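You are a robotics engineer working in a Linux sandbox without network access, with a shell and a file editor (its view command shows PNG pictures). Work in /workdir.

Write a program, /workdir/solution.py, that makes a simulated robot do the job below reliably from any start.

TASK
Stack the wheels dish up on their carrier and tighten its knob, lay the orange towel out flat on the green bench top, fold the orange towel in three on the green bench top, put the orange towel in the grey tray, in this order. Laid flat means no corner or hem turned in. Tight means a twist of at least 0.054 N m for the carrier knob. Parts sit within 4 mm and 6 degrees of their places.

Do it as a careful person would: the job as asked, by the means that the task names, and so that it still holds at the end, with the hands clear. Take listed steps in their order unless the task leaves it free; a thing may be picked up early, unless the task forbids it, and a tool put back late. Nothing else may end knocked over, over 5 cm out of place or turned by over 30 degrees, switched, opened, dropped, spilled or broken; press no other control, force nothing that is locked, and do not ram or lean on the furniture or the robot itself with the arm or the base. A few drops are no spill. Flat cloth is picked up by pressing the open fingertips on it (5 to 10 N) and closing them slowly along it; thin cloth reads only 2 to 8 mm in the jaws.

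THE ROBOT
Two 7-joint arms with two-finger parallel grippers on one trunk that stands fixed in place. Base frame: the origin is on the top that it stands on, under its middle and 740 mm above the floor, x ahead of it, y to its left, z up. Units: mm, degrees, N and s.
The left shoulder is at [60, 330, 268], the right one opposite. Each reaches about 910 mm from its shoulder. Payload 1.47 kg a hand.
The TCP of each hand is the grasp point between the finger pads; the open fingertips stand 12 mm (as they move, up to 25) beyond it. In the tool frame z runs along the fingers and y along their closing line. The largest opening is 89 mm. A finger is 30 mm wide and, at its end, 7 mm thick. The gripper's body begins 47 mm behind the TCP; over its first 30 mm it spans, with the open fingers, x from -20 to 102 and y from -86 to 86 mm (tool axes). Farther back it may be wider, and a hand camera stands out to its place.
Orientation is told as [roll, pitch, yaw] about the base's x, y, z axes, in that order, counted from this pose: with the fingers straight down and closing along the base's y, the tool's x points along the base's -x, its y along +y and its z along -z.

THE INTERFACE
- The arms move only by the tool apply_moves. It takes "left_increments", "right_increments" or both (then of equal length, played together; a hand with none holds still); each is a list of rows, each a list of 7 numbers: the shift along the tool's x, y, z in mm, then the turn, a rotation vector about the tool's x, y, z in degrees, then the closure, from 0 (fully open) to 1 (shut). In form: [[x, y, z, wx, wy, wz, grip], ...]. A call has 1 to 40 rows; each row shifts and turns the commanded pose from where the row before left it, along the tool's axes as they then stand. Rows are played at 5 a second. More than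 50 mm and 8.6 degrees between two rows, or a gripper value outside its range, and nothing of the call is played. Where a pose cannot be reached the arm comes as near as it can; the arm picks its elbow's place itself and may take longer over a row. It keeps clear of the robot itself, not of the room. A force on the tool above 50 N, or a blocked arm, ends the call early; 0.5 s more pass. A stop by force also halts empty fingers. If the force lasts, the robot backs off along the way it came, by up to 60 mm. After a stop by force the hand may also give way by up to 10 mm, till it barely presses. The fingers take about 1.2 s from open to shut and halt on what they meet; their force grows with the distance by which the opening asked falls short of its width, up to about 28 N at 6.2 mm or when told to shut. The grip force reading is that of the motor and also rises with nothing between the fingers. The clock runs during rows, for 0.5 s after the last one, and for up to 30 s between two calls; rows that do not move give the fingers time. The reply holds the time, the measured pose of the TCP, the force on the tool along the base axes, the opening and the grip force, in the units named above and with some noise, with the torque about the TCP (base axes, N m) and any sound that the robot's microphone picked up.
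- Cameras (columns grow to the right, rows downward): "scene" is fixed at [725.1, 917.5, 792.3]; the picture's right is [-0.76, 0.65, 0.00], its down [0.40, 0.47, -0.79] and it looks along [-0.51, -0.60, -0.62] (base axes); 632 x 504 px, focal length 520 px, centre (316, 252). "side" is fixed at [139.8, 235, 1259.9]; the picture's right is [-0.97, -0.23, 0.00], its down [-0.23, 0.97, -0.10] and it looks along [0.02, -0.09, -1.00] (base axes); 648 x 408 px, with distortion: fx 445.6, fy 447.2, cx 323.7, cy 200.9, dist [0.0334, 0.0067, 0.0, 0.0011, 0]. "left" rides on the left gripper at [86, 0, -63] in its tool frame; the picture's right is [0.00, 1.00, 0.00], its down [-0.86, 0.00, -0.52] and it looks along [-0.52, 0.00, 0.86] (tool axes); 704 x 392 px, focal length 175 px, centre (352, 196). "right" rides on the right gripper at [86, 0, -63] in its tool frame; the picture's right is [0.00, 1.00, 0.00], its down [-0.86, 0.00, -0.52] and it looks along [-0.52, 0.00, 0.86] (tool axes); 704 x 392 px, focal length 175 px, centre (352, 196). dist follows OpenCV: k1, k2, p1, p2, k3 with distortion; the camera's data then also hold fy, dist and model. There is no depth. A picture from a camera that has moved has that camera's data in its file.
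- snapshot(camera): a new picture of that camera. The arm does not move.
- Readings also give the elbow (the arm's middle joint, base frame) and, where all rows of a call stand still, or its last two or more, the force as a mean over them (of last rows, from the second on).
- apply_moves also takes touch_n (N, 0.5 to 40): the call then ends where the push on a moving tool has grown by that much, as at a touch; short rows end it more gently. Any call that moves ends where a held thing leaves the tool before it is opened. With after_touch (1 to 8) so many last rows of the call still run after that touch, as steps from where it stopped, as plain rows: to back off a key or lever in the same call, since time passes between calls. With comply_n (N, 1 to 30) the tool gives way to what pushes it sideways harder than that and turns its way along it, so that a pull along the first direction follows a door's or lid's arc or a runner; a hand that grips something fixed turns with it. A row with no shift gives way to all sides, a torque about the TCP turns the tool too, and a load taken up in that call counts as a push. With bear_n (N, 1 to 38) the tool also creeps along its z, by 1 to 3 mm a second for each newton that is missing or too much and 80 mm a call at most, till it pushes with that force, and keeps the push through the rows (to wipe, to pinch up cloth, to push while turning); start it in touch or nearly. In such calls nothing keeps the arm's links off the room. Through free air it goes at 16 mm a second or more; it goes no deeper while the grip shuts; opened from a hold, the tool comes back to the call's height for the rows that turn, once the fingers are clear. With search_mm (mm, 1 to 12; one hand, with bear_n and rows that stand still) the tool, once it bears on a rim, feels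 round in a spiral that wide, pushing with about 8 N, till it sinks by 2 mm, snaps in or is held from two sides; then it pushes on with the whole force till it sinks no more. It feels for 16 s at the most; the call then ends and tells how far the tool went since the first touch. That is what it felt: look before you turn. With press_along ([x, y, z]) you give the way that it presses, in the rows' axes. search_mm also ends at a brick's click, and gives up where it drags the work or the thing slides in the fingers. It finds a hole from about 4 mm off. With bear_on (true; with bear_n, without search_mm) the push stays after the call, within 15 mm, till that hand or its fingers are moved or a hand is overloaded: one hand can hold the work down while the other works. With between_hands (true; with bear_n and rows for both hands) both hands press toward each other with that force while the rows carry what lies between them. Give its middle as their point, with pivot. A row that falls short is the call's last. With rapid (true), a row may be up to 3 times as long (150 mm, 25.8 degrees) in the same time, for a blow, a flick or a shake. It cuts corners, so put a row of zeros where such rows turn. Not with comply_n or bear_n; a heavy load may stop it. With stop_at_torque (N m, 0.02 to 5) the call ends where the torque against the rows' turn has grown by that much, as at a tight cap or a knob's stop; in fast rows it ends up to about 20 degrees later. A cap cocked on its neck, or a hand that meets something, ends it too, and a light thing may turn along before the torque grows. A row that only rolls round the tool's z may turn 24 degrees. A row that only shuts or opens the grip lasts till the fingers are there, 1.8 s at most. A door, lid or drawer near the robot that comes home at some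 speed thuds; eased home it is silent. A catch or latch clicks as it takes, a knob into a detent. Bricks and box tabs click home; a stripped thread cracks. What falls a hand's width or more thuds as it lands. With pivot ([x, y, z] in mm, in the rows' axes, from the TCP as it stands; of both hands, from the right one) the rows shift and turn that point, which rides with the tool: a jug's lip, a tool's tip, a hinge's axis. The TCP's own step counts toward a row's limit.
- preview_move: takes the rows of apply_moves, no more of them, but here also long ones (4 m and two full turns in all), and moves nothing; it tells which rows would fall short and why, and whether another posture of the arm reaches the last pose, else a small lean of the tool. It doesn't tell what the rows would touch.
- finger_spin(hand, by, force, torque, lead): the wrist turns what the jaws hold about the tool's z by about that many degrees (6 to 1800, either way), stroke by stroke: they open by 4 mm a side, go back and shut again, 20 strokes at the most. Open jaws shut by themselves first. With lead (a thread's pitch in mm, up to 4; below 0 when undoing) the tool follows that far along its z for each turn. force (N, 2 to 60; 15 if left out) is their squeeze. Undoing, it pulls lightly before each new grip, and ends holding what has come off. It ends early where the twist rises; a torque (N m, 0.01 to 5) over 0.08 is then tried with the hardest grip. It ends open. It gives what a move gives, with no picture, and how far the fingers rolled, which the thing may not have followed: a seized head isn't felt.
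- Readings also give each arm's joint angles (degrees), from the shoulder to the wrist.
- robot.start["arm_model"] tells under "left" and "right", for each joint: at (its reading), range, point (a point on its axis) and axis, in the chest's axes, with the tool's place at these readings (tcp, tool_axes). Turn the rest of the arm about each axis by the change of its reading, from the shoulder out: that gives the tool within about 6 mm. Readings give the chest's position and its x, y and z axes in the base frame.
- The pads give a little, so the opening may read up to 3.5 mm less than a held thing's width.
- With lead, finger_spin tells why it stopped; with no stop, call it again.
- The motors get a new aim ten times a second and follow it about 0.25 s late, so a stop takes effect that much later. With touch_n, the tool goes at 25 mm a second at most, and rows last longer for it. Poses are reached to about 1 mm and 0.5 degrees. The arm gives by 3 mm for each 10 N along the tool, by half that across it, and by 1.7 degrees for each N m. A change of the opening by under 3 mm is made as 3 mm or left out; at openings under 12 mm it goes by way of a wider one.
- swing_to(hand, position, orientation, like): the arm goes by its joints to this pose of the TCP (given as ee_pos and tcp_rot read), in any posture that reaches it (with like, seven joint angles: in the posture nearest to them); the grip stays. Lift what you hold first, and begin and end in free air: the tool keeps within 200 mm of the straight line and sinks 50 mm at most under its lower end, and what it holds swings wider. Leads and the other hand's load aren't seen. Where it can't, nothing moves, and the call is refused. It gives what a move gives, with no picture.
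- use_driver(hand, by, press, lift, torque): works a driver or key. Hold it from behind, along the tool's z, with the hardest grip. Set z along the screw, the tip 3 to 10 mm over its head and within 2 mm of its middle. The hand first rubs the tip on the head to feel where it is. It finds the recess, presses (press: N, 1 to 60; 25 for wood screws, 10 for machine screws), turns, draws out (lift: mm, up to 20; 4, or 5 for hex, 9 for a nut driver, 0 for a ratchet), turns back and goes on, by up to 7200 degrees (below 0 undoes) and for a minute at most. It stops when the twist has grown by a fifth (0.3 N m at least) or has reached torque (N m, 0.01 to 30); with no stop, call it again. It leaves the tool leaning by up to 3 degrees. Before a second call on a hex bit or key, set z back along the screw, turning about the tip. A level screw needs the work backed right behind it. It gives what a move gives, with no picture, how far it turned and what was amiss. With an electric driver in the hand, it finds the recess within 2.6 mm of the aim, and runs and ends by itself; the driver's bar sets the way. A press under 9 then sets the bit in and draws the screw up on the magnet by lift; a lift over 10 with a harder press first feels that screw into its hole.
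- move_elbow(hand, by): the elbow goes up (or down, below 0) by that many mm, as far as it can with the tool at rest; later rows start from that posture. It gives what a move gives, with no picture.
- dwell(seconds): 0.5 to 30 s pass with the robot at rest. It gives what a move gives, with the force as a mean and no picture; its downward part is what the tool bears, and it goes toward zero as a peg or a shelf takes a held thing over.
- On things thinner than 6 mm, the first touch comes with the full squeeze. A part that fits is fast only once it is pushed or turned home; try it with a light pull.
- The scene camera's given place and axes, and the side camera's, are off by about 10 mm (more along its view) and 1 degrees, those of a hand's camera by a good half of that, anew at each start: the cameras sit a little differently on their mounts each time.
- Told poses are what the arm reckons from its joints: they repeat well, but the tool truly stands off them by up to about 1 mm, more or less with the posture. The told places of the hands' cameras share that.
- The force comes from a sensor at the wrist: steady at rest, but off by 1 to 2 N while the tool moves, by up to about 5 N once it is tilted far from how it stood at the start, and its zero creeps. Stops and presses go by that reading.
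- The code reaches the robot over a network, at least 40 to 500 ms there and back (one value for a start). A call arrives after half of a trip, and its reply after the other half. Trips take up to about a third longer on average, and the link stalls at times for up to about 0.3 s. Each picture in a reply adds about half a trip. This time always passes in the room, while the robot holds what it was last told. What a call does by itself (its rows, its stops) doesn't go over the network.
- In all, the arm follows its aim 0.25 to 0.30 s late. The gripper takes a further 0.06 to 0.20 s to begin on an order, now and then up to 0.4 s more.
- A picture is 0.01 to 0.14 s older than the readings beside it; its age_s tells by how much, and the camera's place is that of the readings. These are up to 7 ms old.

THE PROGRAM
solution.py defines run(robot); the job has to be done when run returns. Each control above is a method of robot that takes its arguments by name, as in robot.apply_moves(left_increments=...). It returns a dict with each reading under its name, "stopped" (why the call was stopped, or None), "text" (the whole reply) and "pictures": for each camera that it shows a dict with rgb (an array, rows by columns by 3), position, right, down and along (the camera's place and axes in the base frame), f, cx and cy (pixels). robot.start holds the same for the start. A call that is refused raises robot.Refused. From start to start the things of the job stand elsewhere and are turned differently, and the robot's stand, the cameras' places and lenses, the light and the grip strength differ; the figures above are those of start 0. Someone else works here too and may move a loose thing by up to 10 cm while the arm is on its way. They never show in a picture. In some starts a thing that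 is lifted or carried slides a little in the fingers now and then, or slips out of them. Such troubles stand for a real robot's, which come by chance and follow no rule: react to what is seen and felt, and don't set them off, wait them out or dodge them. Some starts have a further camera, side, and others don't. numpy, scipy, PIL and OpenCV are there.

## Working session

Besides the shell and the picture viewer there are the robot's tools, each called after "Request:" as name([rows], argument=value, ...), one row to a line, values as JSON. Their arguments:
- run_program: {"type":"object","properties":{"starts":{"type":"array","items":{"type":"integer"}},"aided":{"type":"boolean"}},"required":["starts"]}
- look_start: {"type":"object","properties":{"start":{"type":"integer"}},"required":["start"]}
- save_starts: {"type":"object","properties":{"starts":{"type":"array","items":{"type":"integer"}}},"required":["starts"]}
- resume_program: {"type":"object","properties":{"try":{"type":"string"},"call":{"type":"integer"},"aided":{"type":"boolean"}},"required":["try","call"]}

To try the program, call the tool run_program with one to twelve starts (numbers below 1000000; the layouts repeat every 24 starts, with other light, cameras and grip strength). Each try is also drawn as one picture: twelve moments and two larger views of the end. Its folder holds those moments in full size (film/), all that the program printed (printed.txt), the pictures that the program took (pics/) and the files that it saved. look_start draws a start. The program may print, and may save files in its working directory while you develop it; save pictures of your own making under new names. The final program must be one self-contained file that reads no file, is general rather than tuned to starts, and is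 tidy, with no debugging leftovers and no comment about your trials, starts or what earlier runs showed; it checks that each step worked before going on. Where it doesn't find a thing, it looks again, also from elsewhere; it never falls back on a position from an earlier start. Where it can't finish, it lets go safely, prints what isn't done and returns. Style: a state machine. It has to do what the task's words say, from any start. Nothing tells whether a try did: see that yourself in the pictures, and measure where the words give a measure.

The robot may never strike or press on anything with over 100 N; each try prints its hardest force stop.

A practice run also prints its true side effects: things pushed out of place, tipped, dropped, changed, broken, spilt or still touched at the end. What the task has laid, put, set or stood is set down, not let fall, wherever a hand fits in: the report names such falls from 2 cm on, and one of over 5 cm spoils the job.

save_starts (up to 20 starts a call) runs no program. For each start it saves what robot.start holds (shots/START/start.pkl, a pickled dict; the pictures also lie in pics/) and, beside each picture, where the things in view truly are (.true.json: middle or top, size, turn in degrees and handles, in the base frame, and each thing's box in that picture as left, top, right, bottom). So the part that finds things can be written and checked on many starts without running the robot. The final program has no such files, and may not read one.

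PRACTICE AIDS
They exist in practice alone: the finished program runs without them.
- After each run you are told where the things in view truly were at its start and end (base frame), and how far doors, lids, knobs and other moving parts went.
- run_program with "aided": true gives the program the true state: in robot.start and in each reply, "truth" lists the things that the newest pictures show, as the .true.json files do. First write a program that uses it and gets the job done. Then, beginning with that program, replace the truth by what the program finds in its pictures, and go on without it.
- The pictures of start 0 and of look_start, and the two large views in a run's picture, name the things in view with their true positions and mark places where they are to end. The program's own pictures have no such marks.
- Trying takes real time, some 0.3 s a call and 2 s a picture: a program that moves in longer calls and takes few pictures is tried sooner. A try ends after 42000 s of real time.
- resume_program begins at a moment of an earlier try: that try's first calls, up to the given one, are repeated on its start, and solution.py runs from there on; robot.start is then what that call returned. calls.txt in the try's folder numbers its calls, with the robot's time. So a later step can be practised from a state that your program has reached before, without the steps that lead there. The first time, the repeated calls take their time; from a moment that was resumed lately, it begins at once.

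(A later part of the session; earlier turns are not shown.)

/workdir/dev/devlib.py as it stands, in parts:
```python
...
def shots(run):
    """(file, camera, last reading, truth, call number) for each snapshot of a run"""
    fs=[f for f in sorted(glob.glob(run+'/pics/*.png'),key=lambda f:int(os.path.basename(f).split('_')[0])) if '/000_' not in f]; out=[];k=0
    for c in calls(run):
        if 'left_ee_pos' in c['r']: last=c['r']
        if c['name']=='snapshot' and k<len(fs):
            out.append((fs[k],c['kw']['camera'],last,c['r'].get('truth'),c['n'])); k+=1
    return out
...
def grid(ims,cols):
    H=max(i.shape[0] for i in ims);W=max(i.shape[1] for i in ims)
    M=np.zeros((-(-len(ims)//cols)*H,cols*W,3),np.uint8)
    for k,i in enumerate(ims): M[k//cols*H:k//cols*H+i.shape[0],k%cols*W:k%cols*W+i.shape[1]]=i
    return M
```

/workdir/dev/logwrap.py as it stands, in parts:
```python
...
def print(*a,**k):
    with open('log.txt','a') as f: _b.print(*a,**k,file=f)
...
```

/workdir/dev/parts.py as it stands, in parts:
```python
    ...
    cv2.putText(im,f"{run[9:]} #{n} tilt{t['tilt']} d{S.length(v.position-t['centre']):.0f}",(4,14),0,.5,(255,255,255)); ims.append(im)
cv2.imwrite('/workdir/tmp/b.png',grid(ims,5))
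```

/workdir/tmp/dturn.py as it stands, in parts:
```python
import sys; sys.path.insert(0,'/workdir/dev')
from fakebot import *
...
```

Request:
run_program(starts=[96,97,99,100,101,102,107,108,110,111,114,115], aided=true)

```text
start 96: the program ran to its end; ended at 447 s after 260 calls; force stops 0; side effects: none; picture: runs/019_start96/film.png
truly, at the start (base frame, mm): wheel carrier middle [357.0, 259.0, 64.0], turned -33.0 degrees; dish wheel middle [477.0, 326.0, 13.0], turned -72.0 degrees; dish wheel middle [444.0, 480.0, 13.0], turned -39.0 degrees; dish wheel middle [180.0, 527.0, 13.0], turned -99.0 degrees; dish wheel middle [217.0, 365.0, 13.0], turned -43.0 degrees; carrier knob middle [368.0, 480.0, 9.0], turned 125.0 degrees; orange towel middle [328.0, -2.0, 16.0], its own corners [[314.0, -66.0, 1.0], [235.0, -38.0, 1.0], [436.0, 109.0, 1.0], [444.0, -60.0, 22.0]], 34% lying open; green bench top top [180.0, 80.0, 0.0], turned 90.0 degrees; grey tray top [319.0, -248.0, 4.0], turned 117.0 degrees; grey tray middle [319.0, -248.0, 13.0], turned 117.0 degrees
truly, at the end (base frame, mm): wheel carrier middle [356.0, 259.0, 64.0], turned -47.0 degrees; dish wheel middle [355.0, 259.0, 27.0], turned -104.0 degrees; dish wheel middle [356.0, 258.0, 79.0], turned -52.0 degrees; dish wheel middle [356.0, 259.0, 105.0], turned -114.0 degrees; dish wheel middle [355.0, 259.0, 53.0], turned -54.0 degrees; carrier knob middle [356.0, 259.0, 126.0], turned 0.0 degrees; orange towel middle [328.0, -2.0, 16.0], its own corners [[314.0, -66.0, 1.0], [235.0, -38.0, 1.0], [436.0, 109.0, 1.0], [444.0, -60.0, 22.0]], 34% lying open; green bench top top [180.0, 80.0, 0.0], turned 90.0 degrees; grey tray top [319.0, -248.0, 4.0],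 turned 117.0 degrees

start 97: the program ran to its end; ended at 472 s after 246 calls; force stops 0; side effects: none; picture: runs/019_start97/film.png
truly, at the start (base frame, mm): wheel carrier middle [231.0, -99.0, 64.0], turned -47.0 degrees; dish wheel middle [333.0, 155.0, 13.0], turned 85.0 degrees; dish wheel middle [434.0, 123.0, 13.0], turned -82.0 degrees; dish wheel middle [215.0, 229.0, 13.0], turned -97.0 degrees; dish wheel middle [295.0, 25.0, 13.0], turned 66.0 degrees; carrier knob middle [103.0, 29.0, 9.0], turned -46.0 degrees; orange towel middle [263.0, -284.0, 16.0], its own corners [[250.0, -377.0, 1.0], [193.0, -308.0, 1.0], [409.0, -216.0, 1.0], [299.0, -373.0, 1.0]], 32% lying open; green bench top top [180.0, -220.0, 0.0], turned 90.0 degrees; grey tray top [206.0, -526.0, 4.0], turned 98.0 degrees; grey tray middle [206.0, -526.0, 13.0], turned 98.0 degrees
truly, at the end (base frame, mm): wheel carrier middle [211.0, -48.0, 64.0], turned -77.0 degrees; dish wheel middle [210.0, -48.0, 53.0], turned 57.0 degrees; dish wheel middle [210.0, -48.0, 105.0], turned -108.0 degrees; dish wheel middle [211.0, -47.0, 79.0], turned -123.0 degrees; dish wheel middle [210.0, -48.0, 27.0], turned 44.0 degrees; carrier knob middle [211.0, -48.0, 126.0], turned -146.0 degrees; orange towel middle [263.0, -284.0, 16.0], its own corners [[250.0, -377.0, 1.0], [193.0, -308.0, 1.0], [409.0, -216.0, 1.0], [299.0, -373.0, 1.0]], 32% lying open; green bench top top [180.0, -220.0, 0.0], turned 90.0 degrees; grey tray top [206.0, -526.0, 4.0], turned 98.0 degrees

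start 99: the program ran to its end; ended at 591 s after 362 calls; force stops 0; side effects: rw wheel1 on the floor; picture: runs/019_start99/film.png
truly, at the start (base frame, mm): wheel carrier middle [136.0, 75.0, 64.0], turned 125.0 degrees; dish wheel middle [290.0, -54.0, 13.0], turned -165.0 degrees; dish wheel middle [440.0, 162.0, 13.0], turned 128.0 degrees; dish wheel middle [336.0, 91.0, 13.0], turned -127.0 degrees; dish wheel middle [218.0, 235.0, 13.0], turned -35.0 degrees; carrier knob middle [103.0, -84.0, 9.0], turned 60.0 degrees; orange towel middle [332.0, -292.0, 14.0], its own corners [[269.0, -350.0, 1.0], [234.0, -283.0, 1.0], [490.0, -277.0, 3.0], [382.0, -424.0, 1.0]], 42% lying open; green bench top top [180.0, -220.0, 0.0], turned 90.0 degrees; grey tray top [286.0, -557.0, 4.0], turned 69.0 degrees; grey tray middle [286.0, -557.0, 13.0], turned 69.0 degrees
truly, at the end (base frame, mm): wheel carrier middle [136.0, 75.0, 64.0], turned 125.0 degrees; dish wheel middle [135.0, 75.0, 53.0], turned 155.0 degrees; dish wheel middle [648.0, 259.0, -727.0], turned 141.0 degrees; dish wheel middle [135.0, 76.0, 27.0], turned 151.0 degrees; dish wheel middle [135.0, 76.0, 79.0], turned -36.0 degrees; carrier knob middle [103.0, -84.0, 9.0], turned 60.0 degrees; orange towel middle [332.0, -292.0, 14.0], its own corners [[269.0, -350.0, 1.0], [234.0, -283.0, 1.0], [490.0, -277.0, 3.0], [382.0, -424.0, 1.0]], 42% lying open; green bench top top [180.0, -220.0, 0.0], turned 90.0 degrees; grey tray top [286.0, -557.0, 4.0], turned 69.0 degrees; grey tray middle [286.0, -557.0, 13.0], turned 69.0 degrees

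start 100: the program ran to its end; ended at 610 s after 329 calls; force stops 0; side effects: none; picture: runs/019_start100/film.png
truly, at the start (base frame, mm): wheel carrier middle [255.0, -54.0, 64.0], turned 163.0 degrees; dish wheel middle [375.0, -88.0, 13.0], turned 176.0 degrees; dish wheel middle [414.0, 238.0, 13.0], turned 67.0 degrees; dish wheel middle [114.0, -20.0, 13.0], turned 115.0 degrees; dish wheel middle [382.0, 45.0, 13.0], turned 124.0 degrees; carrier knob middle [497.0, 39.0, 9.0], turned 114.0 degrees; orange towel middle [309.0, -283.0, 18.0], its own corners [[263.0, -345.0, 1.0], [210.0, -261.0, 1.0], [409.0, -270.0, 1.0], [319.0, -315.0, 6.0]], 30% lying open; green bench top top [180.0, -220.0, 0.0], turned 90.0 degrees; grey tray top [194.0, -545.0, 4.0], turned 95.0 degrees; grey tray middle [194.0, -545.0, 13.0], turned 95.0 degrees
truly, at the end (base frame, mm): wheel carrier middle [254.0, -54.0, 64.0], turned 144.0 degrees; dish wheel middle [254.0, -54.0, 27.0], turned 125.0 degrees; dish wheel middle [254.0, -54.0, 79.0], turned 45.0 degrees; dish wheel middle [253.0, -54.0, 105.0], turned 98.0 degrees; dish wheel middle [254.0, -53.0, 53.0], turned 105.0 degrees; carrier knob middle [254.0, -54.0, 126.0], turned 58.0 degrees; orange towel middle [309.0, -283.0, 18.0], its own corners [[263.0, -345.0, 1.0], [210.0, -261.0, 1.0], [409.0, -270.0, 1.0], [319.0, -315.0, 6.0]], 30% lying open; green bench top top [180.0, -220.0, 0.0], turned 90.0 degrees; grey tray top [194.0, -545.0, 4.0], turned 95.0 degrees; grey tray middle [194.0, -545.0, 13.0], turned 95.0 degrees

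start 101: the program ran to its end; ended at 438 s after 236 calls; force stops 0; side effects: none; picture: runs/019_start101/film.png
truly, at the start (base frame, mm): wheel carrier middle [421.0, 409.0, 64.0], turned -72.0 degrees; dish wheel middle [337.0, 256.0, 13.0], turned 129.0 degrees; dish wheel middle [221.0, 279.0, 13.0], turned 64.0 degrees; dish wheel middle [182.0, 510.0, 13.0], turned 72.0 degrees; dish wheel middle [312.0, 375.0, 13.0], turned -167.0 degrees; carrier knob middle [88.0, 449.0, 9.0], turned -161.0 degrees; orange towel middle [314.0, 24.0, 16.0], its own corners [[259.0, -72.0, 1.0], [225.0, 41.0, 1.0], [433.0, 25.0, 2.0], [372.0, -93.0, 12.0]], 36% lying open; green bench top top [180.0, 80.0, 0.0], turned 90.0 degrees; grey tray top [326.0, -213.0, 4.0], turned 78.0 degrees; grey tray middle [326.0, -213.0, 13.0], turned 78.0 degrees
truly, at the end (base frame, mm): wheel carrier middle [420.0, 409.0, 64.0], turned -90.0 degrees; dish wheel middle [420.0, 409.0, 27.0], turned 108.0 degrees; dish wheel middle [420.0, 410.0, 105.0], turned 51.0 degrees; dish wheel middle [419.0, 409.0, 79.0], turned 54.0 degrees; dish wheel middle [420.0, 409.0, 53.0], turned 176.0 degrees; carrier knob middle [420.0, 409.0, 126.0], turned -67.0 degrees; orange towel middle [314.0, 24.0, 16.0], its own corners [[259.0, -72.0, 1.0], [225.0, 41.0, 1.0], [433.0, 25.0, 2.0], [372.0, -93.0, 12.0]], 36% lying open; green bench top top [180.0, 80.0, 0.0], turned 90.0 degrees; grey tray top [326.0, -213.0, 4.0], turned 78.0 degrees

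start 102: the program ran to its end; ended at 398 s after 228 calls; force stops 0; side effects: none; picture: runs/019_start102/film.png
truly, at the start (base frame, mm): wheel carrier middle [316.0, -64.0, 64.0], turned 119.0 degrees; dish wheel middle [203.0, -95.0, 13.0], turned -18.0 degrees; dish wheel middle [483.0, 16.0, 13.0], turned -170.0 degrees; dish wheel middle [454.0, 152.0, 13.0], turned 39.0 degrees; dish wheel middle [293.0, 79.0, 13.0], turned 39.0 degrees; carrier knob middle [249.0, 165.0, 9.0], turned -73.0 degrees; orange towel middle [316.0, -301.0, 17.0], its own corners [[248.0, -391.0, 1.0], [211.0, -280.0, 1.0], [451.0, -271.0, 3.0], [395.0, -421.0, 1.0]], 40% lying open; green bench top top [180.0, -220.0, 0.0], turned 90.0 degrees; grey tray top [223.0, -555.0, 4.0], turned 104.0 degrees; grey tray middle [223.0, -555.0, 13.0], turned 104.0 degrees
truly, at the end (base frame, mm): wheel carrier middle [316.0, -63.0, 64.0], turned 109.0 degrees; dish wheel middle [316.0, -62.0, 27.0], turned -26.0 degrees; dish wheel middle [315.0, -63.0, 79.0], turned -180.0 degrees; dish wheel middle [315.0, -63.0, 105.0], turned 29.0 degrees; dish wheel middle [315.0, -63.0, 53.0], turned 28.0 degrees; carrier knob middle [316.0, -63.0, 126.0], turned -61.0 degrees; orange towel middle [316.0, -301.0, 17.0], its own corners [[248.0, -391.0, 1.0], [211.0, -280.0, 1.0], [451.0, -271.0, 3.0], [395.0, -421.0, 1.0]], 40% lying open; green bench top top [180.0, -220.0, 0.0], turned 90.0 degrees; grey tray top [223.0, -555.0, 4.0], turned 104.0 degrees

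start 107: the program ran to its end; ended at 526 s after 353 calls; force stops 0; side effects: none; picture: runs/019_start107/film.png
truly, at the start (base frame, mm): wheel carrier middle [249.0, 117.0, 64.0], turned 16.0 degrees; dish wheel middle [402.0, -63.0, 13.0], turned -66.0 degrees; dish wheel middle [501.0, -50.0, 13.0], turned -68.0 degrees; dish wheel middle [407.0, 137.0, 13.0], turned -153.0 degrees; dish wheel middle [153.0, -79.0, 13.0], turned -120.0 degrees; carrier knob middle [401.0, 17.0, 9.0], turned 52.0 degrees; orange towel middle [350.0, -311.0, 13.0], its own corners [[299.0, -372.0, 1.0], [263.0, -274.0, 1.0], [523.0, -273.0, 1.0], [393.0, -444.0, 1.0]], 44% lying open; green bench top top [180.0, -220.0, 0.0], turned 90.0 degrees; grey tray top [220.0, -606.0, 4.0], turned 68.0 degrees; grey tray middle [220.0, -606.0, 13.0], turned 68.0 degrees
truly, at the end (base frame, mm): wheel carrier middle [249.0, 119.0, 64.0], turned 15.0 degrees; dish wheel middle [250.0, 119.0, 53.0], turned -58.0 degrees; dish wheel middle [501.0, -50.0, 13.0], turned -68.0 degrees; dish wheel middle [309.0, -23.0, 13.0], turned -44.0 degrees; dish wheel middle [250.0, 119.0, 27.0], turned -130.0 degrees; carrier knob middle [401.0, 17.0, 9.0], turned 52.0 degrees; orange towel middle [350.0, -311.0, 13.0], its own corners [[299.0, -372.0, 1.0], [263.0, -274.0, 1.0], [523.0, -273.0, 1.0], [393.0, -444.0, 1.0]], 44% lying open; green bench top top [180.0, -220.0, 0.0], turned 90.0 degrees; grey tray top [220.0, -606.0, 4.0], turned 68.0 degrees

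start 108: the program ran to its end; ended at 648 s after 332 calls; force stops 0; side effects: none; picture: runs/019_start108/film.png
truly, at the start (base frame, mm): wheel carrier middle [103.0, -188.0, 64.0], turned 147.0 degrees; dish wheel middle [487.0, 12.0, 13.0], turned 143.0 degrees; dish wheel middle [351.0, 277.0, 13.0], turned 60.0 degrees; dish wheel middle [467.0, 114.0, 13.0], turned 1.0 degrees; dish wheel middle [203.0, 97.0, 13.0], turned -126.0 degrees; carrier knob middle [321.0, -97.0, 9.0], turned -14.0 degrees; orange towel middle [350.0, -281.0, 14.0], its own corners [[249.0, -380.0, 1.0], [257.0, -306.0, 1.0], [497.0, -196.0, 1.0], [455.0, -385.0, 1.0]], 43% lying open; green bench top top [180.0, -220.0, 0.0], turned 90.0 degrees; grey tray top [204.0, -606.0, 4.0], turned 105.0 degrees; grey tray middle [204.0, -606.0, 13.0], turned 105.0 degrees
truly, at the end (base frame, mm): wheel carrier middle [100.0, -185.0, 64.0], turned -135.0 degrees; dish wheel middle [100.0, -185.0, 53.0], turned -108.0 degrees; dish wheel middle [100.0, -185.0, 105.0], turned 136.0 degrees; dish wheel middle [100.0, -185.0, 79.0], turned 80.0 degrees; dish wheel middle [100.0, -185.0, 27.0], turned 144.0 degrees; carrier knob middle [100.0, -185.0, 126.0], turned -44.0 degrees; orange towel middle [350.0, -281.0, 14.0], its own corners [[249.0, -380.0, 1.0], [257.0, -306.0, 1.0], [497.0, -196.0, 1.0], [455.0, -385.0, 1.0]], 43% lying open; green bench top top [180.0, -220.0, 0.0], turned 90.0 degrees; grey tray top [204.0, -606.0, 4.0], turned 105.0 degrees; grey tray middle [204.0, -606.0, 13.0], turned 105.0 degrees

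start 110: the program ran to its end; ended at 503 s after 347 calls; force stops 0; side effects: none; picture: runs/019_start110/film.png
truly, at the start (base frame, mm): wheel carrier middle [204.0, -80.0, 64.0], turned 125.0 degrees; dish wheel middle [389.0, 33.0, 13.0], turned -143.0 degrees; dish wheel middle [485.0, 49.0, 13.0], turned 61.0 degrees; dish wheel middle [103.0, 46.0, 13.0], turned 128.0 degrees; dish wheel middle [202.0, 193.0, 13.0], turned 82.0 degrees; carrier knob middle [350.0, 205.0, 9.0], turned 18.0 degrees; orange towel middle [266.0, -286.0, 15.0], its own corners [[221.0, -344.0, 1.0], [170.0, -252.0, 1.0], [435.0, -252.0, 1.0], [299.0, -427.0, 1.0]], 42% lying open; green bench top top [180.0, -220.0, 0.0], turned 90.0 degrees; grey tray top [302.0, -621.0, 4.0], turned 63.0 degrees; grey tray middle [302.0, -621.0, 13.0], turned 63.0 degrees
truly, at the end (base frame, mm): wheel carrier middle [204.0, -80.0, 64.0], turned 126.0 degrees; dish wheel middle [203.0, -80.0, 27.0], turned -81.0 degrees; dish wheel middle [203.0, -80.0, 79.0], turned 60.0 degrees; dish wheel middle [204.0, -79.0, 105.0], turned 128.0 degrees; dish wheel middle [203.0, -80.0, 53.0], turned 78.0 degrees; carrier knob middle [352.0, 203.0, 9.0], turned 66.0 degrees; orange towel middle [266.0, -286.0, 15.0], its own corners [[221.0, -344.0, 1.0], [170.0, -252.0, 1.0], [435.0, -252.0, 1.0], [299.0, -427.0, 1.0]], 42% lying open; green bench top top [180.0, -220.0, 0.0], turned 90.0 degrees; grey tray top [302.0, -621.0, 4.0], turned 63.0 degrees

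start 111: the program ran to its end; ended at 459 s after 234 calls; force stops 0; side effects: none; picture: runs/019_start111/film.png
truly, at the start (base frame, mm): wheel carrier middle [371.0, 210.0, 64.0], turned -95.0 degrees; dish wheel middle [263.0, 99.0, 13.0], turned 64.0 degrees; dish wheel middle [417.0, 39.0, 13.0], turned -107.0 degrees; dish wheel middle [47.0, 112.0, 13.0], turned -126.0 degrees; dish wheel middle [147.0, 8.0, 13.0], turned 47.0 degrees; carrier knob middle [229.0, 25.0, 9.0], turned -174.0 degrees; orange towel middle [313.0, -204.0, 17.0], its own corners [[302.0, -294.0, 1.0], [219.0, -233.0, 1.0], [415.0, -74.0, 1.0], [402.0, -297.0, 1.0]], 39% lying open; green bench top top [180.0, -120.0, 0.0], turned 90.0 degrees; grey tray top [333.0, -469.0, 4.0], turned 106.0 degrees; grey tray middle [333.0, -469.0, 13.0], turned 106.0 degrees
truly, at the end (base frame, mm): wheel carrier middle [371.0, 213.0, 64.0], turned -110.0 degrees; dish wheel middle [370.0, 213.0, 27.0], turned 65.0 degrees; dish wheel middle [370.0, 213.0, 53.0], turned -122.0 degrees; dish wheel middle [370.0, 213.0, 105.0], turned 178.0 degrees; dish wheel middle [370.0, 213.0, 79.0], turned 8.0 degrees; carrier knob middle [371.0, 213.0, 126.0], turned -117.0 degrees; orange towel middle [313.0, -204.0, 17.0], its own corners [[302.0, -294.0, 1.0], [219.0, -233.0, 1.0], [415.0, -74.0, 1.0], [402.0, -297.0, 1.0]], 39% lying open; green bench top top [180.0, -120.0, 0.0], turned 90.0 degrees; grey tray top [333.0, -469.0, 4.0], turned 106.0 degrees

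start 114: the program ran to its end; ended at 375 s after 226 calls; force stops 0; side effects: none; picture: runs/019_start114/film.png
truly, at the start (base frame, mm): wheel carrier middle [250.0, 306.0, 64.0], turned 151.0 degrees; dish wheel middle [448.0, 383.0, 13.0], turned 97.0 degrees; dish wheel middle [445.0, 555.0, 13.0], turned 169.0 degrees; dish wheel middle [417.0, 466.0, 13.0], turned -106.0 degrees; dish wheel middle [151.0, 604.0, 13.0], turned -32.0 degrees; carrier knob middle [154.0, 419.0, 9.0], turned -125.0 degrees; orange towel middle [357.0, 130.0, 13.0], its own corners [[251.0, 24.0, 1.0], [254.0, 136.0, 1.0], [518.0, 213.0, 1.0], [425.0, 101.0, 26.0]], 42% lying open; green bench top top [180.0, 180.0, 0.0], turned 90.0 degrees; grey tray top [265.0, -128.0, 4.0], turned 94.0 degrees; grey tray middle [265.0, -128.0, 13.0], turned 94.0 degrees
truly, at the end (base frame, mm): wheel carrier middle [252.0, 306.0, 64.0], turned 142.0 degrees; dish wheel middle [252.0, 306.0, 27.0], turned -25.0 degrees; dish wheel middle [252.0, 305.0, 79.0], turned 159.0 degrees; dish wheel middle [252.0, 306.0, 53.0], turned -114.0 degrees; dish wheel middle [252.0, 305.0, 105.0], turned -48.0 degrees; carrier knob middle [252.0, 306.0, 126.0], turned 178.0 degrees; orange towel middle [357.0, 130.0, 13.0], its own corners [[251.0, 24.0, 1.0], [254.0, 136.0, 1.0], [518.0, 213.0, 1.0], [425.0, 101.0, 26.0]], 42% lying open; green bench top top [180.0, 180.0, 0.0], turned 90.0 degrees; grey tray top [265.0, -128.0, 4.0], turned 94.0 degrees; grey tray middle [265.0, -128.0, 13.0], turned 94.0 degrees

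start 115: the program ran to its end; ended at 610 s after 272 calls; force stops 0; side effects: none; picture: runs/019_start115/film.png
truly, at the start (base frame, mm): wheel carrier middle [271.0, 59.0, 64.0], turned 132.0 degrees; dish wheel middle [511.0, 117.0, 13.0], turned 156.0 degrees; dish wheel middle [313.0, 324.0, 13.0], turned 135.0 degrees; dish wheel middle [115.0, 223.0, 13.0], turned 29.0 degrees; dish wheel middle [400.0, 27.0, 13.0], turned 126.0 degrees; carrier knob middle [215.0, 162.0, 9.0], turned -162.0 degrees; orange towel middle [361.0, -149.0, 16.0], its own corners [[301.0, -225.0, 1.0], [275.0, -125.0, 1.0], [490.0, -141.0, 2.0], [407.0, -275.0, 1.0]], 40% lying open; green bench top top [180.0, -120.0, 0.0], turned 90.0 degrees; grey tray top [245.0, -521.0, 4.0], turned 95.0 degrees; grey tray middle [245.0, -521.0, 13.0], turned 95.0 degrees
truly, at the end (base frame, mm): wheel carrier middle [271.0, 59.0, 64.0], turned 131.0 degrees; dish wheel middle [272.0, 58.0, 53.0], turned 155.0 degrees; dish wheel middle [270.0, 59.0, 79.0], turned 147.0 degrees; dish wheel middle [271.0, 58.0, 105.0], turned 29.0 degrees; dish wheel middle [271.0, 59.0, 27.0], turned 120.0 degrees; carrier knob middle [271.0, 59.0, 126.0], turned 61.0 degrees; orange towel middle [361.0, -149.0, 16.0], its own corners [[301.0, -225.0, 1.0], [275.0, -125.0, 1.0], [490.0, -141.0, 2.0], [407.0, -275.0, 1.0]], 40% lying open; green bench top top [180.0, -120.0, 0.0], turned 90.0 degrees; grey tray top [245.0, -521.0, 4.0], turned 95.0 degrees
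```

```bash
cd /workdir; cat > dev/turns.py <<'E'
import sys,glob,re
for f in sorted(glob.glob(f'/workdir/runs/{sys.argv[1]}_start*/log.txt')):
    o=[]
    for l in open(f):
        w=re.sub(r'[\[\],]',' ',l).split()
        if not w: continue
        if w[0]=='X' and w[1]=='sees' and (w[3]!='0' or w[2]=='knob'): o.append(w[2][0]+w[3])
        elif w[0]=='X' and w[1]=='after': o.append('=>'+'/'.join(a[0]+b for a,b in re.findall(r"\(' ?(\w+)', (\d+)",l) if a=='wheel' or 'k' in last)+';')
        elif w[0]=='X': pass
        elif w[0]!='DEV': o.append('{'+l.strip()[:60]+'}')
        elif w[1]=='TURN_OVER': last=''.join(o[-1:]); o.append('T#'+w[2])
        elif w[1]=='turn' and w[2]=='width': o.append('w%.0f'%float(w[3]))
        elif w[1]=='turn': o.append(w[2][0]+w[3]+'q'+w[4])
        elif w[1]=='bore': o.append('(%s %s %s)'%tuple(w[2:5]))
        elif w[1]=='SET_ASIDE': o.append('SA#'+w[2])
        elif w[1]=='knob': o.append('z'+w[2])
        elif w[1]=='THREAD_WHEEL': o.append('|')
    print(f.split('_start')[1][:-8],' '.join(o)[:1100])
E
python3 dev/turns.py 019
```

```text
100 T#28 l-105q2 w55 w56 =>; w2 w2 SA#55 w2 T#63 l-105q2 w56 w56 =>; | {THREAD_WHEEL: the wheel slipped out} | | | (-0.9 0.4 0.35) k0 T#168 l-105q2 w29 w30 =>k180; (2.9 -0.5 0.24) k2 T#187 l-105q2 w30 w29 =>k0; (-0.7 -0.7 0.28) k0 SA#213 {SET_ASIDE: stopped in row 16 (left hand): the held thing lef} (0.6 -14.1 0.76) k1 SA#237 (-7.3 -6.8 0.7) k1 T#245 r-105q1 w18 =>k90; (3.5 9.5 0.64) k1 (4. 9.3 0.77) k1 T#257 l-90q1 w31 =>k0; (-0.4 -0.3 0.25) k0 SA#279 (-0.8 -0.8 0.33) k0 z122.3
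101 T#30 l90q2 w55 w55 =>; w2 T#51 l90q2 w55 w55 =>; | | | | (-1.4 0.4 0.46) k0 SA#148 (-0.6 -0.3 0.32) k0 T#156 l105q2 w30 w29 =>k180; (2. 0.1 0.24) k2 T#175 l105q2 w29 w29 =>k0; (-1. 0.4 0.25) k0 z123.6
102 T#30 r68q2 w56 w56 =>w180; w2 T#57 r68q2 w56 w56 =>; | | | | (-0.7 0.1 0.18) k0 T#144 r113q2 w29 w29 =>; (3. -0.1 0.22) k2 T#163 r112q2 w29 w29 =>k0; (-1. 0. 0.16) k0 z122.4
107 {PICK_PART: the wheel is not where it was} {PICK_PART: the wheel is not where it was} SA#64 T#72 l-105q2 w56 w56 =>w180; {PICK_PART: the wheel is not where it was} w2 T#119 l-105q2 w56 w56 =>; | | SA#173 | SA#196 | SA#219 {PICK_PART: the wheel is not where it was} | SA#260 | SA#283 | SA#306 | SA#331 |
108 T#30 l-105q2 w56 w56 =>w180; w2 T#53 l-105q2 w56 w56 =>; | | | | (-1.4 -0.3 0.29) k0 T#139 l-105q2 w30 w29 =>k180; {PICK_PART: the knob is not where it was} (2.5 0.4 0.27) k2 T#181 r105q2 w29 w0 =>k0; (-1.1 0. 0.34) k0 (-1.4 0. 0.34) k0 z124.6 z126.8 z128.1 z129.4 z124.7 z124.8 z124.7 z124.7 z124.8 z124.6 z127.9 z129.3 z129.0 z129.3 SA#240 (-1.4 0.1 0.36) k0 z122.7
110 T#29 l-105q2 w56 w56 =>w180; w2 T#51 l105q2 w56 w56 =>; | | | | (-1.1 0.2 0.28) k0 T#137 r-105q2 w30 w30 =>k180; {CHECK_CARRIER: no loose wheel is in view} {CHECK_CARRIER: no loose wheel is in view} {CHECK_CARRIER: no loose wheel is in view} {CHECK_CARRIER: no loose wheel is in view} {CHECK_CARRIER: no loose wheel is in view} {CHECK_CARRIER: no loose wheel is in view} {CHECK_CARRIER: no loose wheel is in view} {CHECK_CARRIER: no loose wheel is in view} {CHECK_CARRIER: no loose wheel is in view} {CHECK_CARRIER: no loose wheel is in view} {CHECK_CARRIER: no loose wheel is in view} {PICK_PART: the wheel is not where it was} {CHECK_CARRIER: no loose wheel is in view} {CHECK_CARRIER: no loose wheel is in view} {CHECK_CARRIER: no loose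 wheel is in view}
111 T#32 r105q2 w55 w55 =>w180; w2 T#52 r105q2 w55 w55 =>; | | | | (-1.1 0.3 0.41) k0 T#138 r68q2 w29 w29 =>k180; (2.8 0.2 0.2) k2 T#158 r68q2 w29 w29 =>k0; (-0.7 -0. 0.17) k0 SA#184 (-0.7 -0. 0.19) k0 z122.4
114 T#31 l112q2 w56 =>; | | | | (-1.4 -0.1 0.47) k0 SA#118 (-0.4 -0.3 0.37) k0 T#127 l-68q2 w30 w0 =>k180; (2.2 0.1 0.42) k2 (2.5 -0.3 0.4) k2 T#148 l-113q2 w29 w29 =>k0; (-0.4 -0.3 0.38) k0 z127.7 z124.4
115 T#31 l105q2 w56 w56 =>; w2 T#50 l105q2 w56 w56 =>; | | {BRING_OVER_ROD: stopped in row 7 (left hand): the held thing} | | (-0.8 0.8 0.39) k0 T#158 l-90q1 w30 =>k90; (2.5 -9.7 0.72) k1 T#179 l-82q1 w30 =>k180; (2.4 0.6 0.32) k2 T#200 l-82q2 w29 w29 =>k0; (-0.6 0.4 0.34) k0 z122.9
96 T#28 l-105q2 w56 w56 =>w180; w2 T#49 l-105q2 w56 w56 =>; | | {BRING_OVER_ROD: the wheel slipped out} | | (-1.1 0.3 0.29) k0 T#176 l-105q2 w30 w30 =>; (2.5 -0.4 0.37) k2 T#195 l-105q2 w30 w29 =>k0; (-0.6 -0.4 0.37) k0 z122.7
97 T#30 r-105q2 w56 w56 =>w180; w2 T#54 r-105q2 w56 w56 =>; | | | | (-0.9 0.4 0.39) k0 SA#149 (-0.5 0.2 0.3) k0 T#157 r-105q1 w29 =>k90; (-11.7 -0.2 0.6) k1 T#170 r-105q1 w29 =>; (2.7 -0.4 0.37) k2 T#183 r-105q2 w29 w29 =>k0; (-0.7 -0.2 0.39) k0 z122.8
99 SA#38 T#48 r105q2 w56 w56 =>; w2 T#69 r105q2 w56 w56 =>; | {BRING_OVER_ROD: stopped in row 9 (right hand): the held thin} w2 T#136 r-105q2 w56 w56 =>; | | {BRING_OVER_ROD: stopped in row 6 (right hand): the held thin} {CHECK_CARRIER: no loose wheel is in view} {CHECK_CARRIER: no loose wheel is in view} {CHECK_CARRIER: no loose wheel is in view} {CHECK_CARRIER: no loose wheel is in view} {CHECK_CARRIER: no loose wheel is in view} {CHECK_CARRIER: no loose wheel is in view} {CHECK_CARRIER: no loose wheel is in view} {CHECK_CARRIER: no loose wheel is in view} {CHECK_CARRIER: no loose wheel is in view}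 {CHECK_CARRIER: no loose wheel is in view} {CHECK_CARRIER: no loose wheel is in view}
```

```bash
cd /workdir; sed -n 1,200p runs/019_start107/log.txt | grep -v "X sees" | cut -c1-110 | awk 'NR<75' | tr '\n' ';' | sed 's/DEV //g' | cut -c1-4200; echo; python3 dev/show.py 019_start107 160 182 lr | cut -c1-260
```

```text
SURVEY 0 0.0 0 None;CHECK_CARRIER 23 31.4 0 [249.68886888 119.96160608];PICK_PART 25 33.9 0 [250.10744934 117.93783047];PICK_PART: the wheel is not where it was;FREE_HANDS 27 36.4 0 [250.10744934 117.93783047];SURVEY 30 41.4 0 [250.10744934 117.93783047];CHECK_CARRIER 40 52.8 0 [250.48473709 119.12279168];PICK_PART 44 57.0 0 [249.92539159 117.99878156];PICK_PART: the wheel is not where it was;FREE_HANDS 46 59.2 0 [249.92539159 117.99878156];SURVEY 49 63.4 0 [249.92539159 117.99878156];CHECK_CARRIER 55 68.8 0 [249.57048829 121.03058859];PICK_PART 57 71.7 0 [249.78208871 118.04744328];SET_ASIDE 64 79.5 0 [249.78208871 118.04744328];CHECK_CARRIER 68 87.8 0 [249.78208871 118.04744328];PICK_PART 70 89.5 0 [249.91062112 118.12065372];TURN_OVER 72 92.1 0 [249.91062112 118.12065372];turn left -105 2 [290. -20.];turn width 56.0;turn width 56.4;X after turn 89 [('wheel', 180, [291, -20, 13]), (' knob', 0, [401, 17, 9])];CHECK_CARRIER 89 123.7 0 [249.91062112 118.12065372];PICK_PART 93 127.8 0 [249.89713967 118.17411515];PICK_PART: the wheel is not where it was;FREE_HANDS 95 129.9 0 [249.89713967 118.17411515];SURVEY 98 134.1 0 [249.89713967 118.17411515];CHECK_CARRIER 113 151.4 0 [249.59707771 117.59641262];PICK_PART 117 155.5 0 [249.67072274 117.97453103];TURN_OVER 119 157.6 0 [249.67072274 117.97453103];turn left -105 2 [291. -20.];turn width 56.4;turn width 56.4;X after turn 134 [(' knob', 0, [401, 17, 9])];CHECK_CARRIER 134 187.3 0 [249.67072274 117.97453103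];PICK_PART 138 191.6 0 [249.59701009 117.78190875];BRING_OVER_ROD 145 199.7 0 [249.59701009 117.78190875];slid nan [nan nan];THREAD_WHEEL 150 205.0 0 [249.5353435  117.15958448];CHECK_CARRIER 154 215.6 0 [249.5353435  117.15958448];PICK_PART 156 217.0 0 [249.5469587  117.54412536];BRING_OVER_ROD 163 224.7 0 [249.5469587  117.54412536];slid nan [nan nan];THREAD_WHEEL 166 228.3 0 [249.76905215 117.33068909];SET_ASIDE 173 241.8 0 [249.76905215 117.33068909];CHECK_CARRIER 177 250.7 0 [249.76905215 117.33068909];PICK_PART 179 252.8 0 [249.5189825  120.03544607];BRING_OVER_ROD 186 260.9 0 [249.5189825  120.03544607];slid nan [nan nan];THREAD_WHEEL 189 264.6 0 [249.82863087 119.5321176 ];SET_ASIDE 196 278.1 0 [249.82863087 119.5321176 ];CHECK_CARRIER 200 287.2 0 [249.82863087 119.5321176 ];PICK_PART 202 289.3 0 [249.26175892 120.07631338];BRING_OVER_ROD 209 297.4 0 [249.26175892 120.07631338];slid nan [nan nan];THREAD_WHEEL 212 301.1 0 [249.67037796 119.40721122];SET_ASIDE 219 314.9 0 [249.67037796 119.40721122];CHECK_CARRIER 223 323.8 0 [249.67037796 119.40721122];PICK_PART 225 325.8 0 [249.24218399 119.97919404];PICK_PART: the wheel is not where it was;FREE_HANDS 227 327.8 0 [249.24218399 119.97919404];SURVEY 230 332.0 0 [249.24218399 119.97919404];CHECK_CARRIER 239 343.7 0 [250.86980183 120.21986738];PICK_PART 243 349.3 0 [249.82770092 120.20291109];BRING_OVER_ROD 250 356.9 0 [249.82770092 120.20291109];slid nan [352.28117238 273.36612022];THREAD_WHEEL 253 360.6 0 [249.59068839 119.76071331];SET_ASIDE 260 374.3 0 [249.59068839 119.76071331];CHECK_CARRIER 264 383.0 0 [249.59068839 119.76071331];PICK_PART 266 384.7 0 [250.25231426 120.13308449];BRING_OVER_ROD 273 392.6 0 [250.25231426 120.13308449];slid nan [nan nan];THREAD_WHEEL 276 396.2 0 [249.68818931 120.46184771];SET_ASIDE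 283 410.2 0 [249.68818931 120.46184771];CHECK_CARRIER 287 420.1 0 [249.68818931 120.46184771];

160 t=221 apply_ left=5 touch_n=4.0 |l [399.8 133.3 28.7] [-0 -22 31] w88.3 F[-0.2 -0.2 -0.2] Tz0.01 g0  
161 t=223 apply_ left=1 |l [400.0 133.2 28.8] [-0 -22 31] w55.6 F[-0.3 0.0 0.1] Tz0.0 g21  
162 snap camera=left  
163 t=225 apply_ left=3 |l [399.5 133.7 79.2] [-0 -22 31] w55.6 F[-0.1 0.0 -0.8] Tz0.0 g21  
164 t=227 apply_ left=10 rapid=True |l [242.3 114.4 179.7] [0 -22 31] w55.6 F[-0.1 -0.4 -0.5] Tz0.02 g20  
165 snap camera=left  
166 t=228 apply_ left=2 |l [242.5 114.2 161.3] [-0 -22 31] w55.6 F[0.1 -0.2 -0.1] Tz0.02 g21  
167 t=231 apply_ left=10 touch_n=4.0 |l [243.1 113.7 132.5] [-0 -22 31] w55.6 F[0.0 -0.2 -0.5] Tz0.02 g20  
168 t=234 apply_ left=17 touch_n=10.0 |l [240.3 114.3 68.3] [1 -22 31] w55.2 F[-0.7 0.0 -1.5] Tz0.0 g20 stopped in row 15 (left hand): the force on the tool changed by as muc 
169 t=236 apply_ left=5 touch_n=14.0 |l [240.9 113.9 66.2] [0 -22 31] w54.7 F[-4.2 0.9 2.9] Tz0.04 g20 stopped in row 3 (left hand): the force on the tool changed by as much 
170 t=237 apply_ left=4 touch_n=18.0 |l [241.0 113.9 66.0] [0 -22 31] w54.7 F[-4.3 0.6 3.3] Tz0.07 g20 stopped in row 3 (left hand): the force on the tool changed by as much 
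171 t=238 apply_ left=4 touch_n=22.0 |l [241.5 113.9 65.1] [0 -22 31] w54.7 F[-0.3 -0.2 -0.5] Tz0.02 g20 stopped in row 3 (left hand): the force on the tool changed by as much 
172 t=239 apply_ left=16 touch_n=4.0 |l [241.4 113.8 65.4] [0 -22 31] w54.7 F[-0.3 -0.4 -0.7] Tz0.03 g20 stopped in row 2 (left hand): the force on the tool changed by as much 
173 t=242 apply_ left=12 |l [241.4 113.3 179.9] [-0 -22 31] w54.7 F[-0.5 0.1 -0.9] Tz-0.02 g20  
174 t=244 apply_ left=10 rapid=True |l [283.5 -25.0 74.2] [-0 -22 31] w54.7 F[-0.1 -0.4 -0.3] Tz0.03 g20  
175 t=246 apply_ left=7 touch_n=6.0 |l [284.3 -24.6 41.3] [-0 -22 31] w54.7 F[0.0 -0.1 -0.7] Tz0.01 g20  
176 t=249 apply_ left=10 touch_n=3.0 |l [284.4 -24.7 26.1] [-0 -22 31] w54.7 F[-0.2 0.0 0.0] Tz0.02 g20 stopped in row 9 (left hand): the force on the tool changed by as much 
177 t=251 apply_ left=4 |l [284.3 -24.4 85.8] [-0 -22 31] w78.4 F[-0.1 -0.4 -0.6] Tz0.02 g0  
178 t=253 apply_ left=7 rapid=True |l [258.2 106.0 204.7] [-0 -0 34] w78.4 F[0.3 -0.2 -0.2] Tz0.01 g0  
179 snap camera=left  
180 t=255 apply_ left=7 rapid=True |l [283.1 -24.2 71.5] [-0 -22 34] w88.8 F[-0.3 0.2 -0.5] Tz-0.01 g0  
181 snap camera=left  
182 t=256 apply_ left=2 |l [287.1 -24.2 54.6] [-0 -22 34] w88.8 F[0.3 -0.2 -0.3] Tz0.02 g0  
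```

```bash
cd /workdir; cat > dev/sn.py <<'E'
"""sn.py RUN_startS:call ... : those snapshots side by side (tmp/b.png)"""
import sys; sys.path.insert(0,'/workdir/dev')
from devlib import *
ims=[]
for a in sys.argv[1:]:
    run,n=a.split(':'); f,cam,last,tr,n=[x for x in shots('/workdir/runs/'+run) if x[4]>=int(n)][0]
    im=cv2.imread(f); cv2.putText(im,f'{run} #{n} {cam}',(4,14),0,.5,(255,255,255)); ims.append(im); print(f)
cv2.imwrite('/workdir/tmp/b.png',grid(ims,2))
E
python3 dev/sn.py 019_start107:27 019_start107:156 019_start107:162 019_start107:179 019_start110:155 019_start108:160
```

```text
/workdir/runs/019_start107/pics/032_left.png
/workdir/runs/019_start107/pics/183_left.png
/workdir/runs/019_start107/pics/190_left.png
/workdir/runs/019_start107/pics/209_left.png
/workdir/runs/019_start110/pics/187_scene.png
/workdir/runs/019_start108/pics/193_left.png
```

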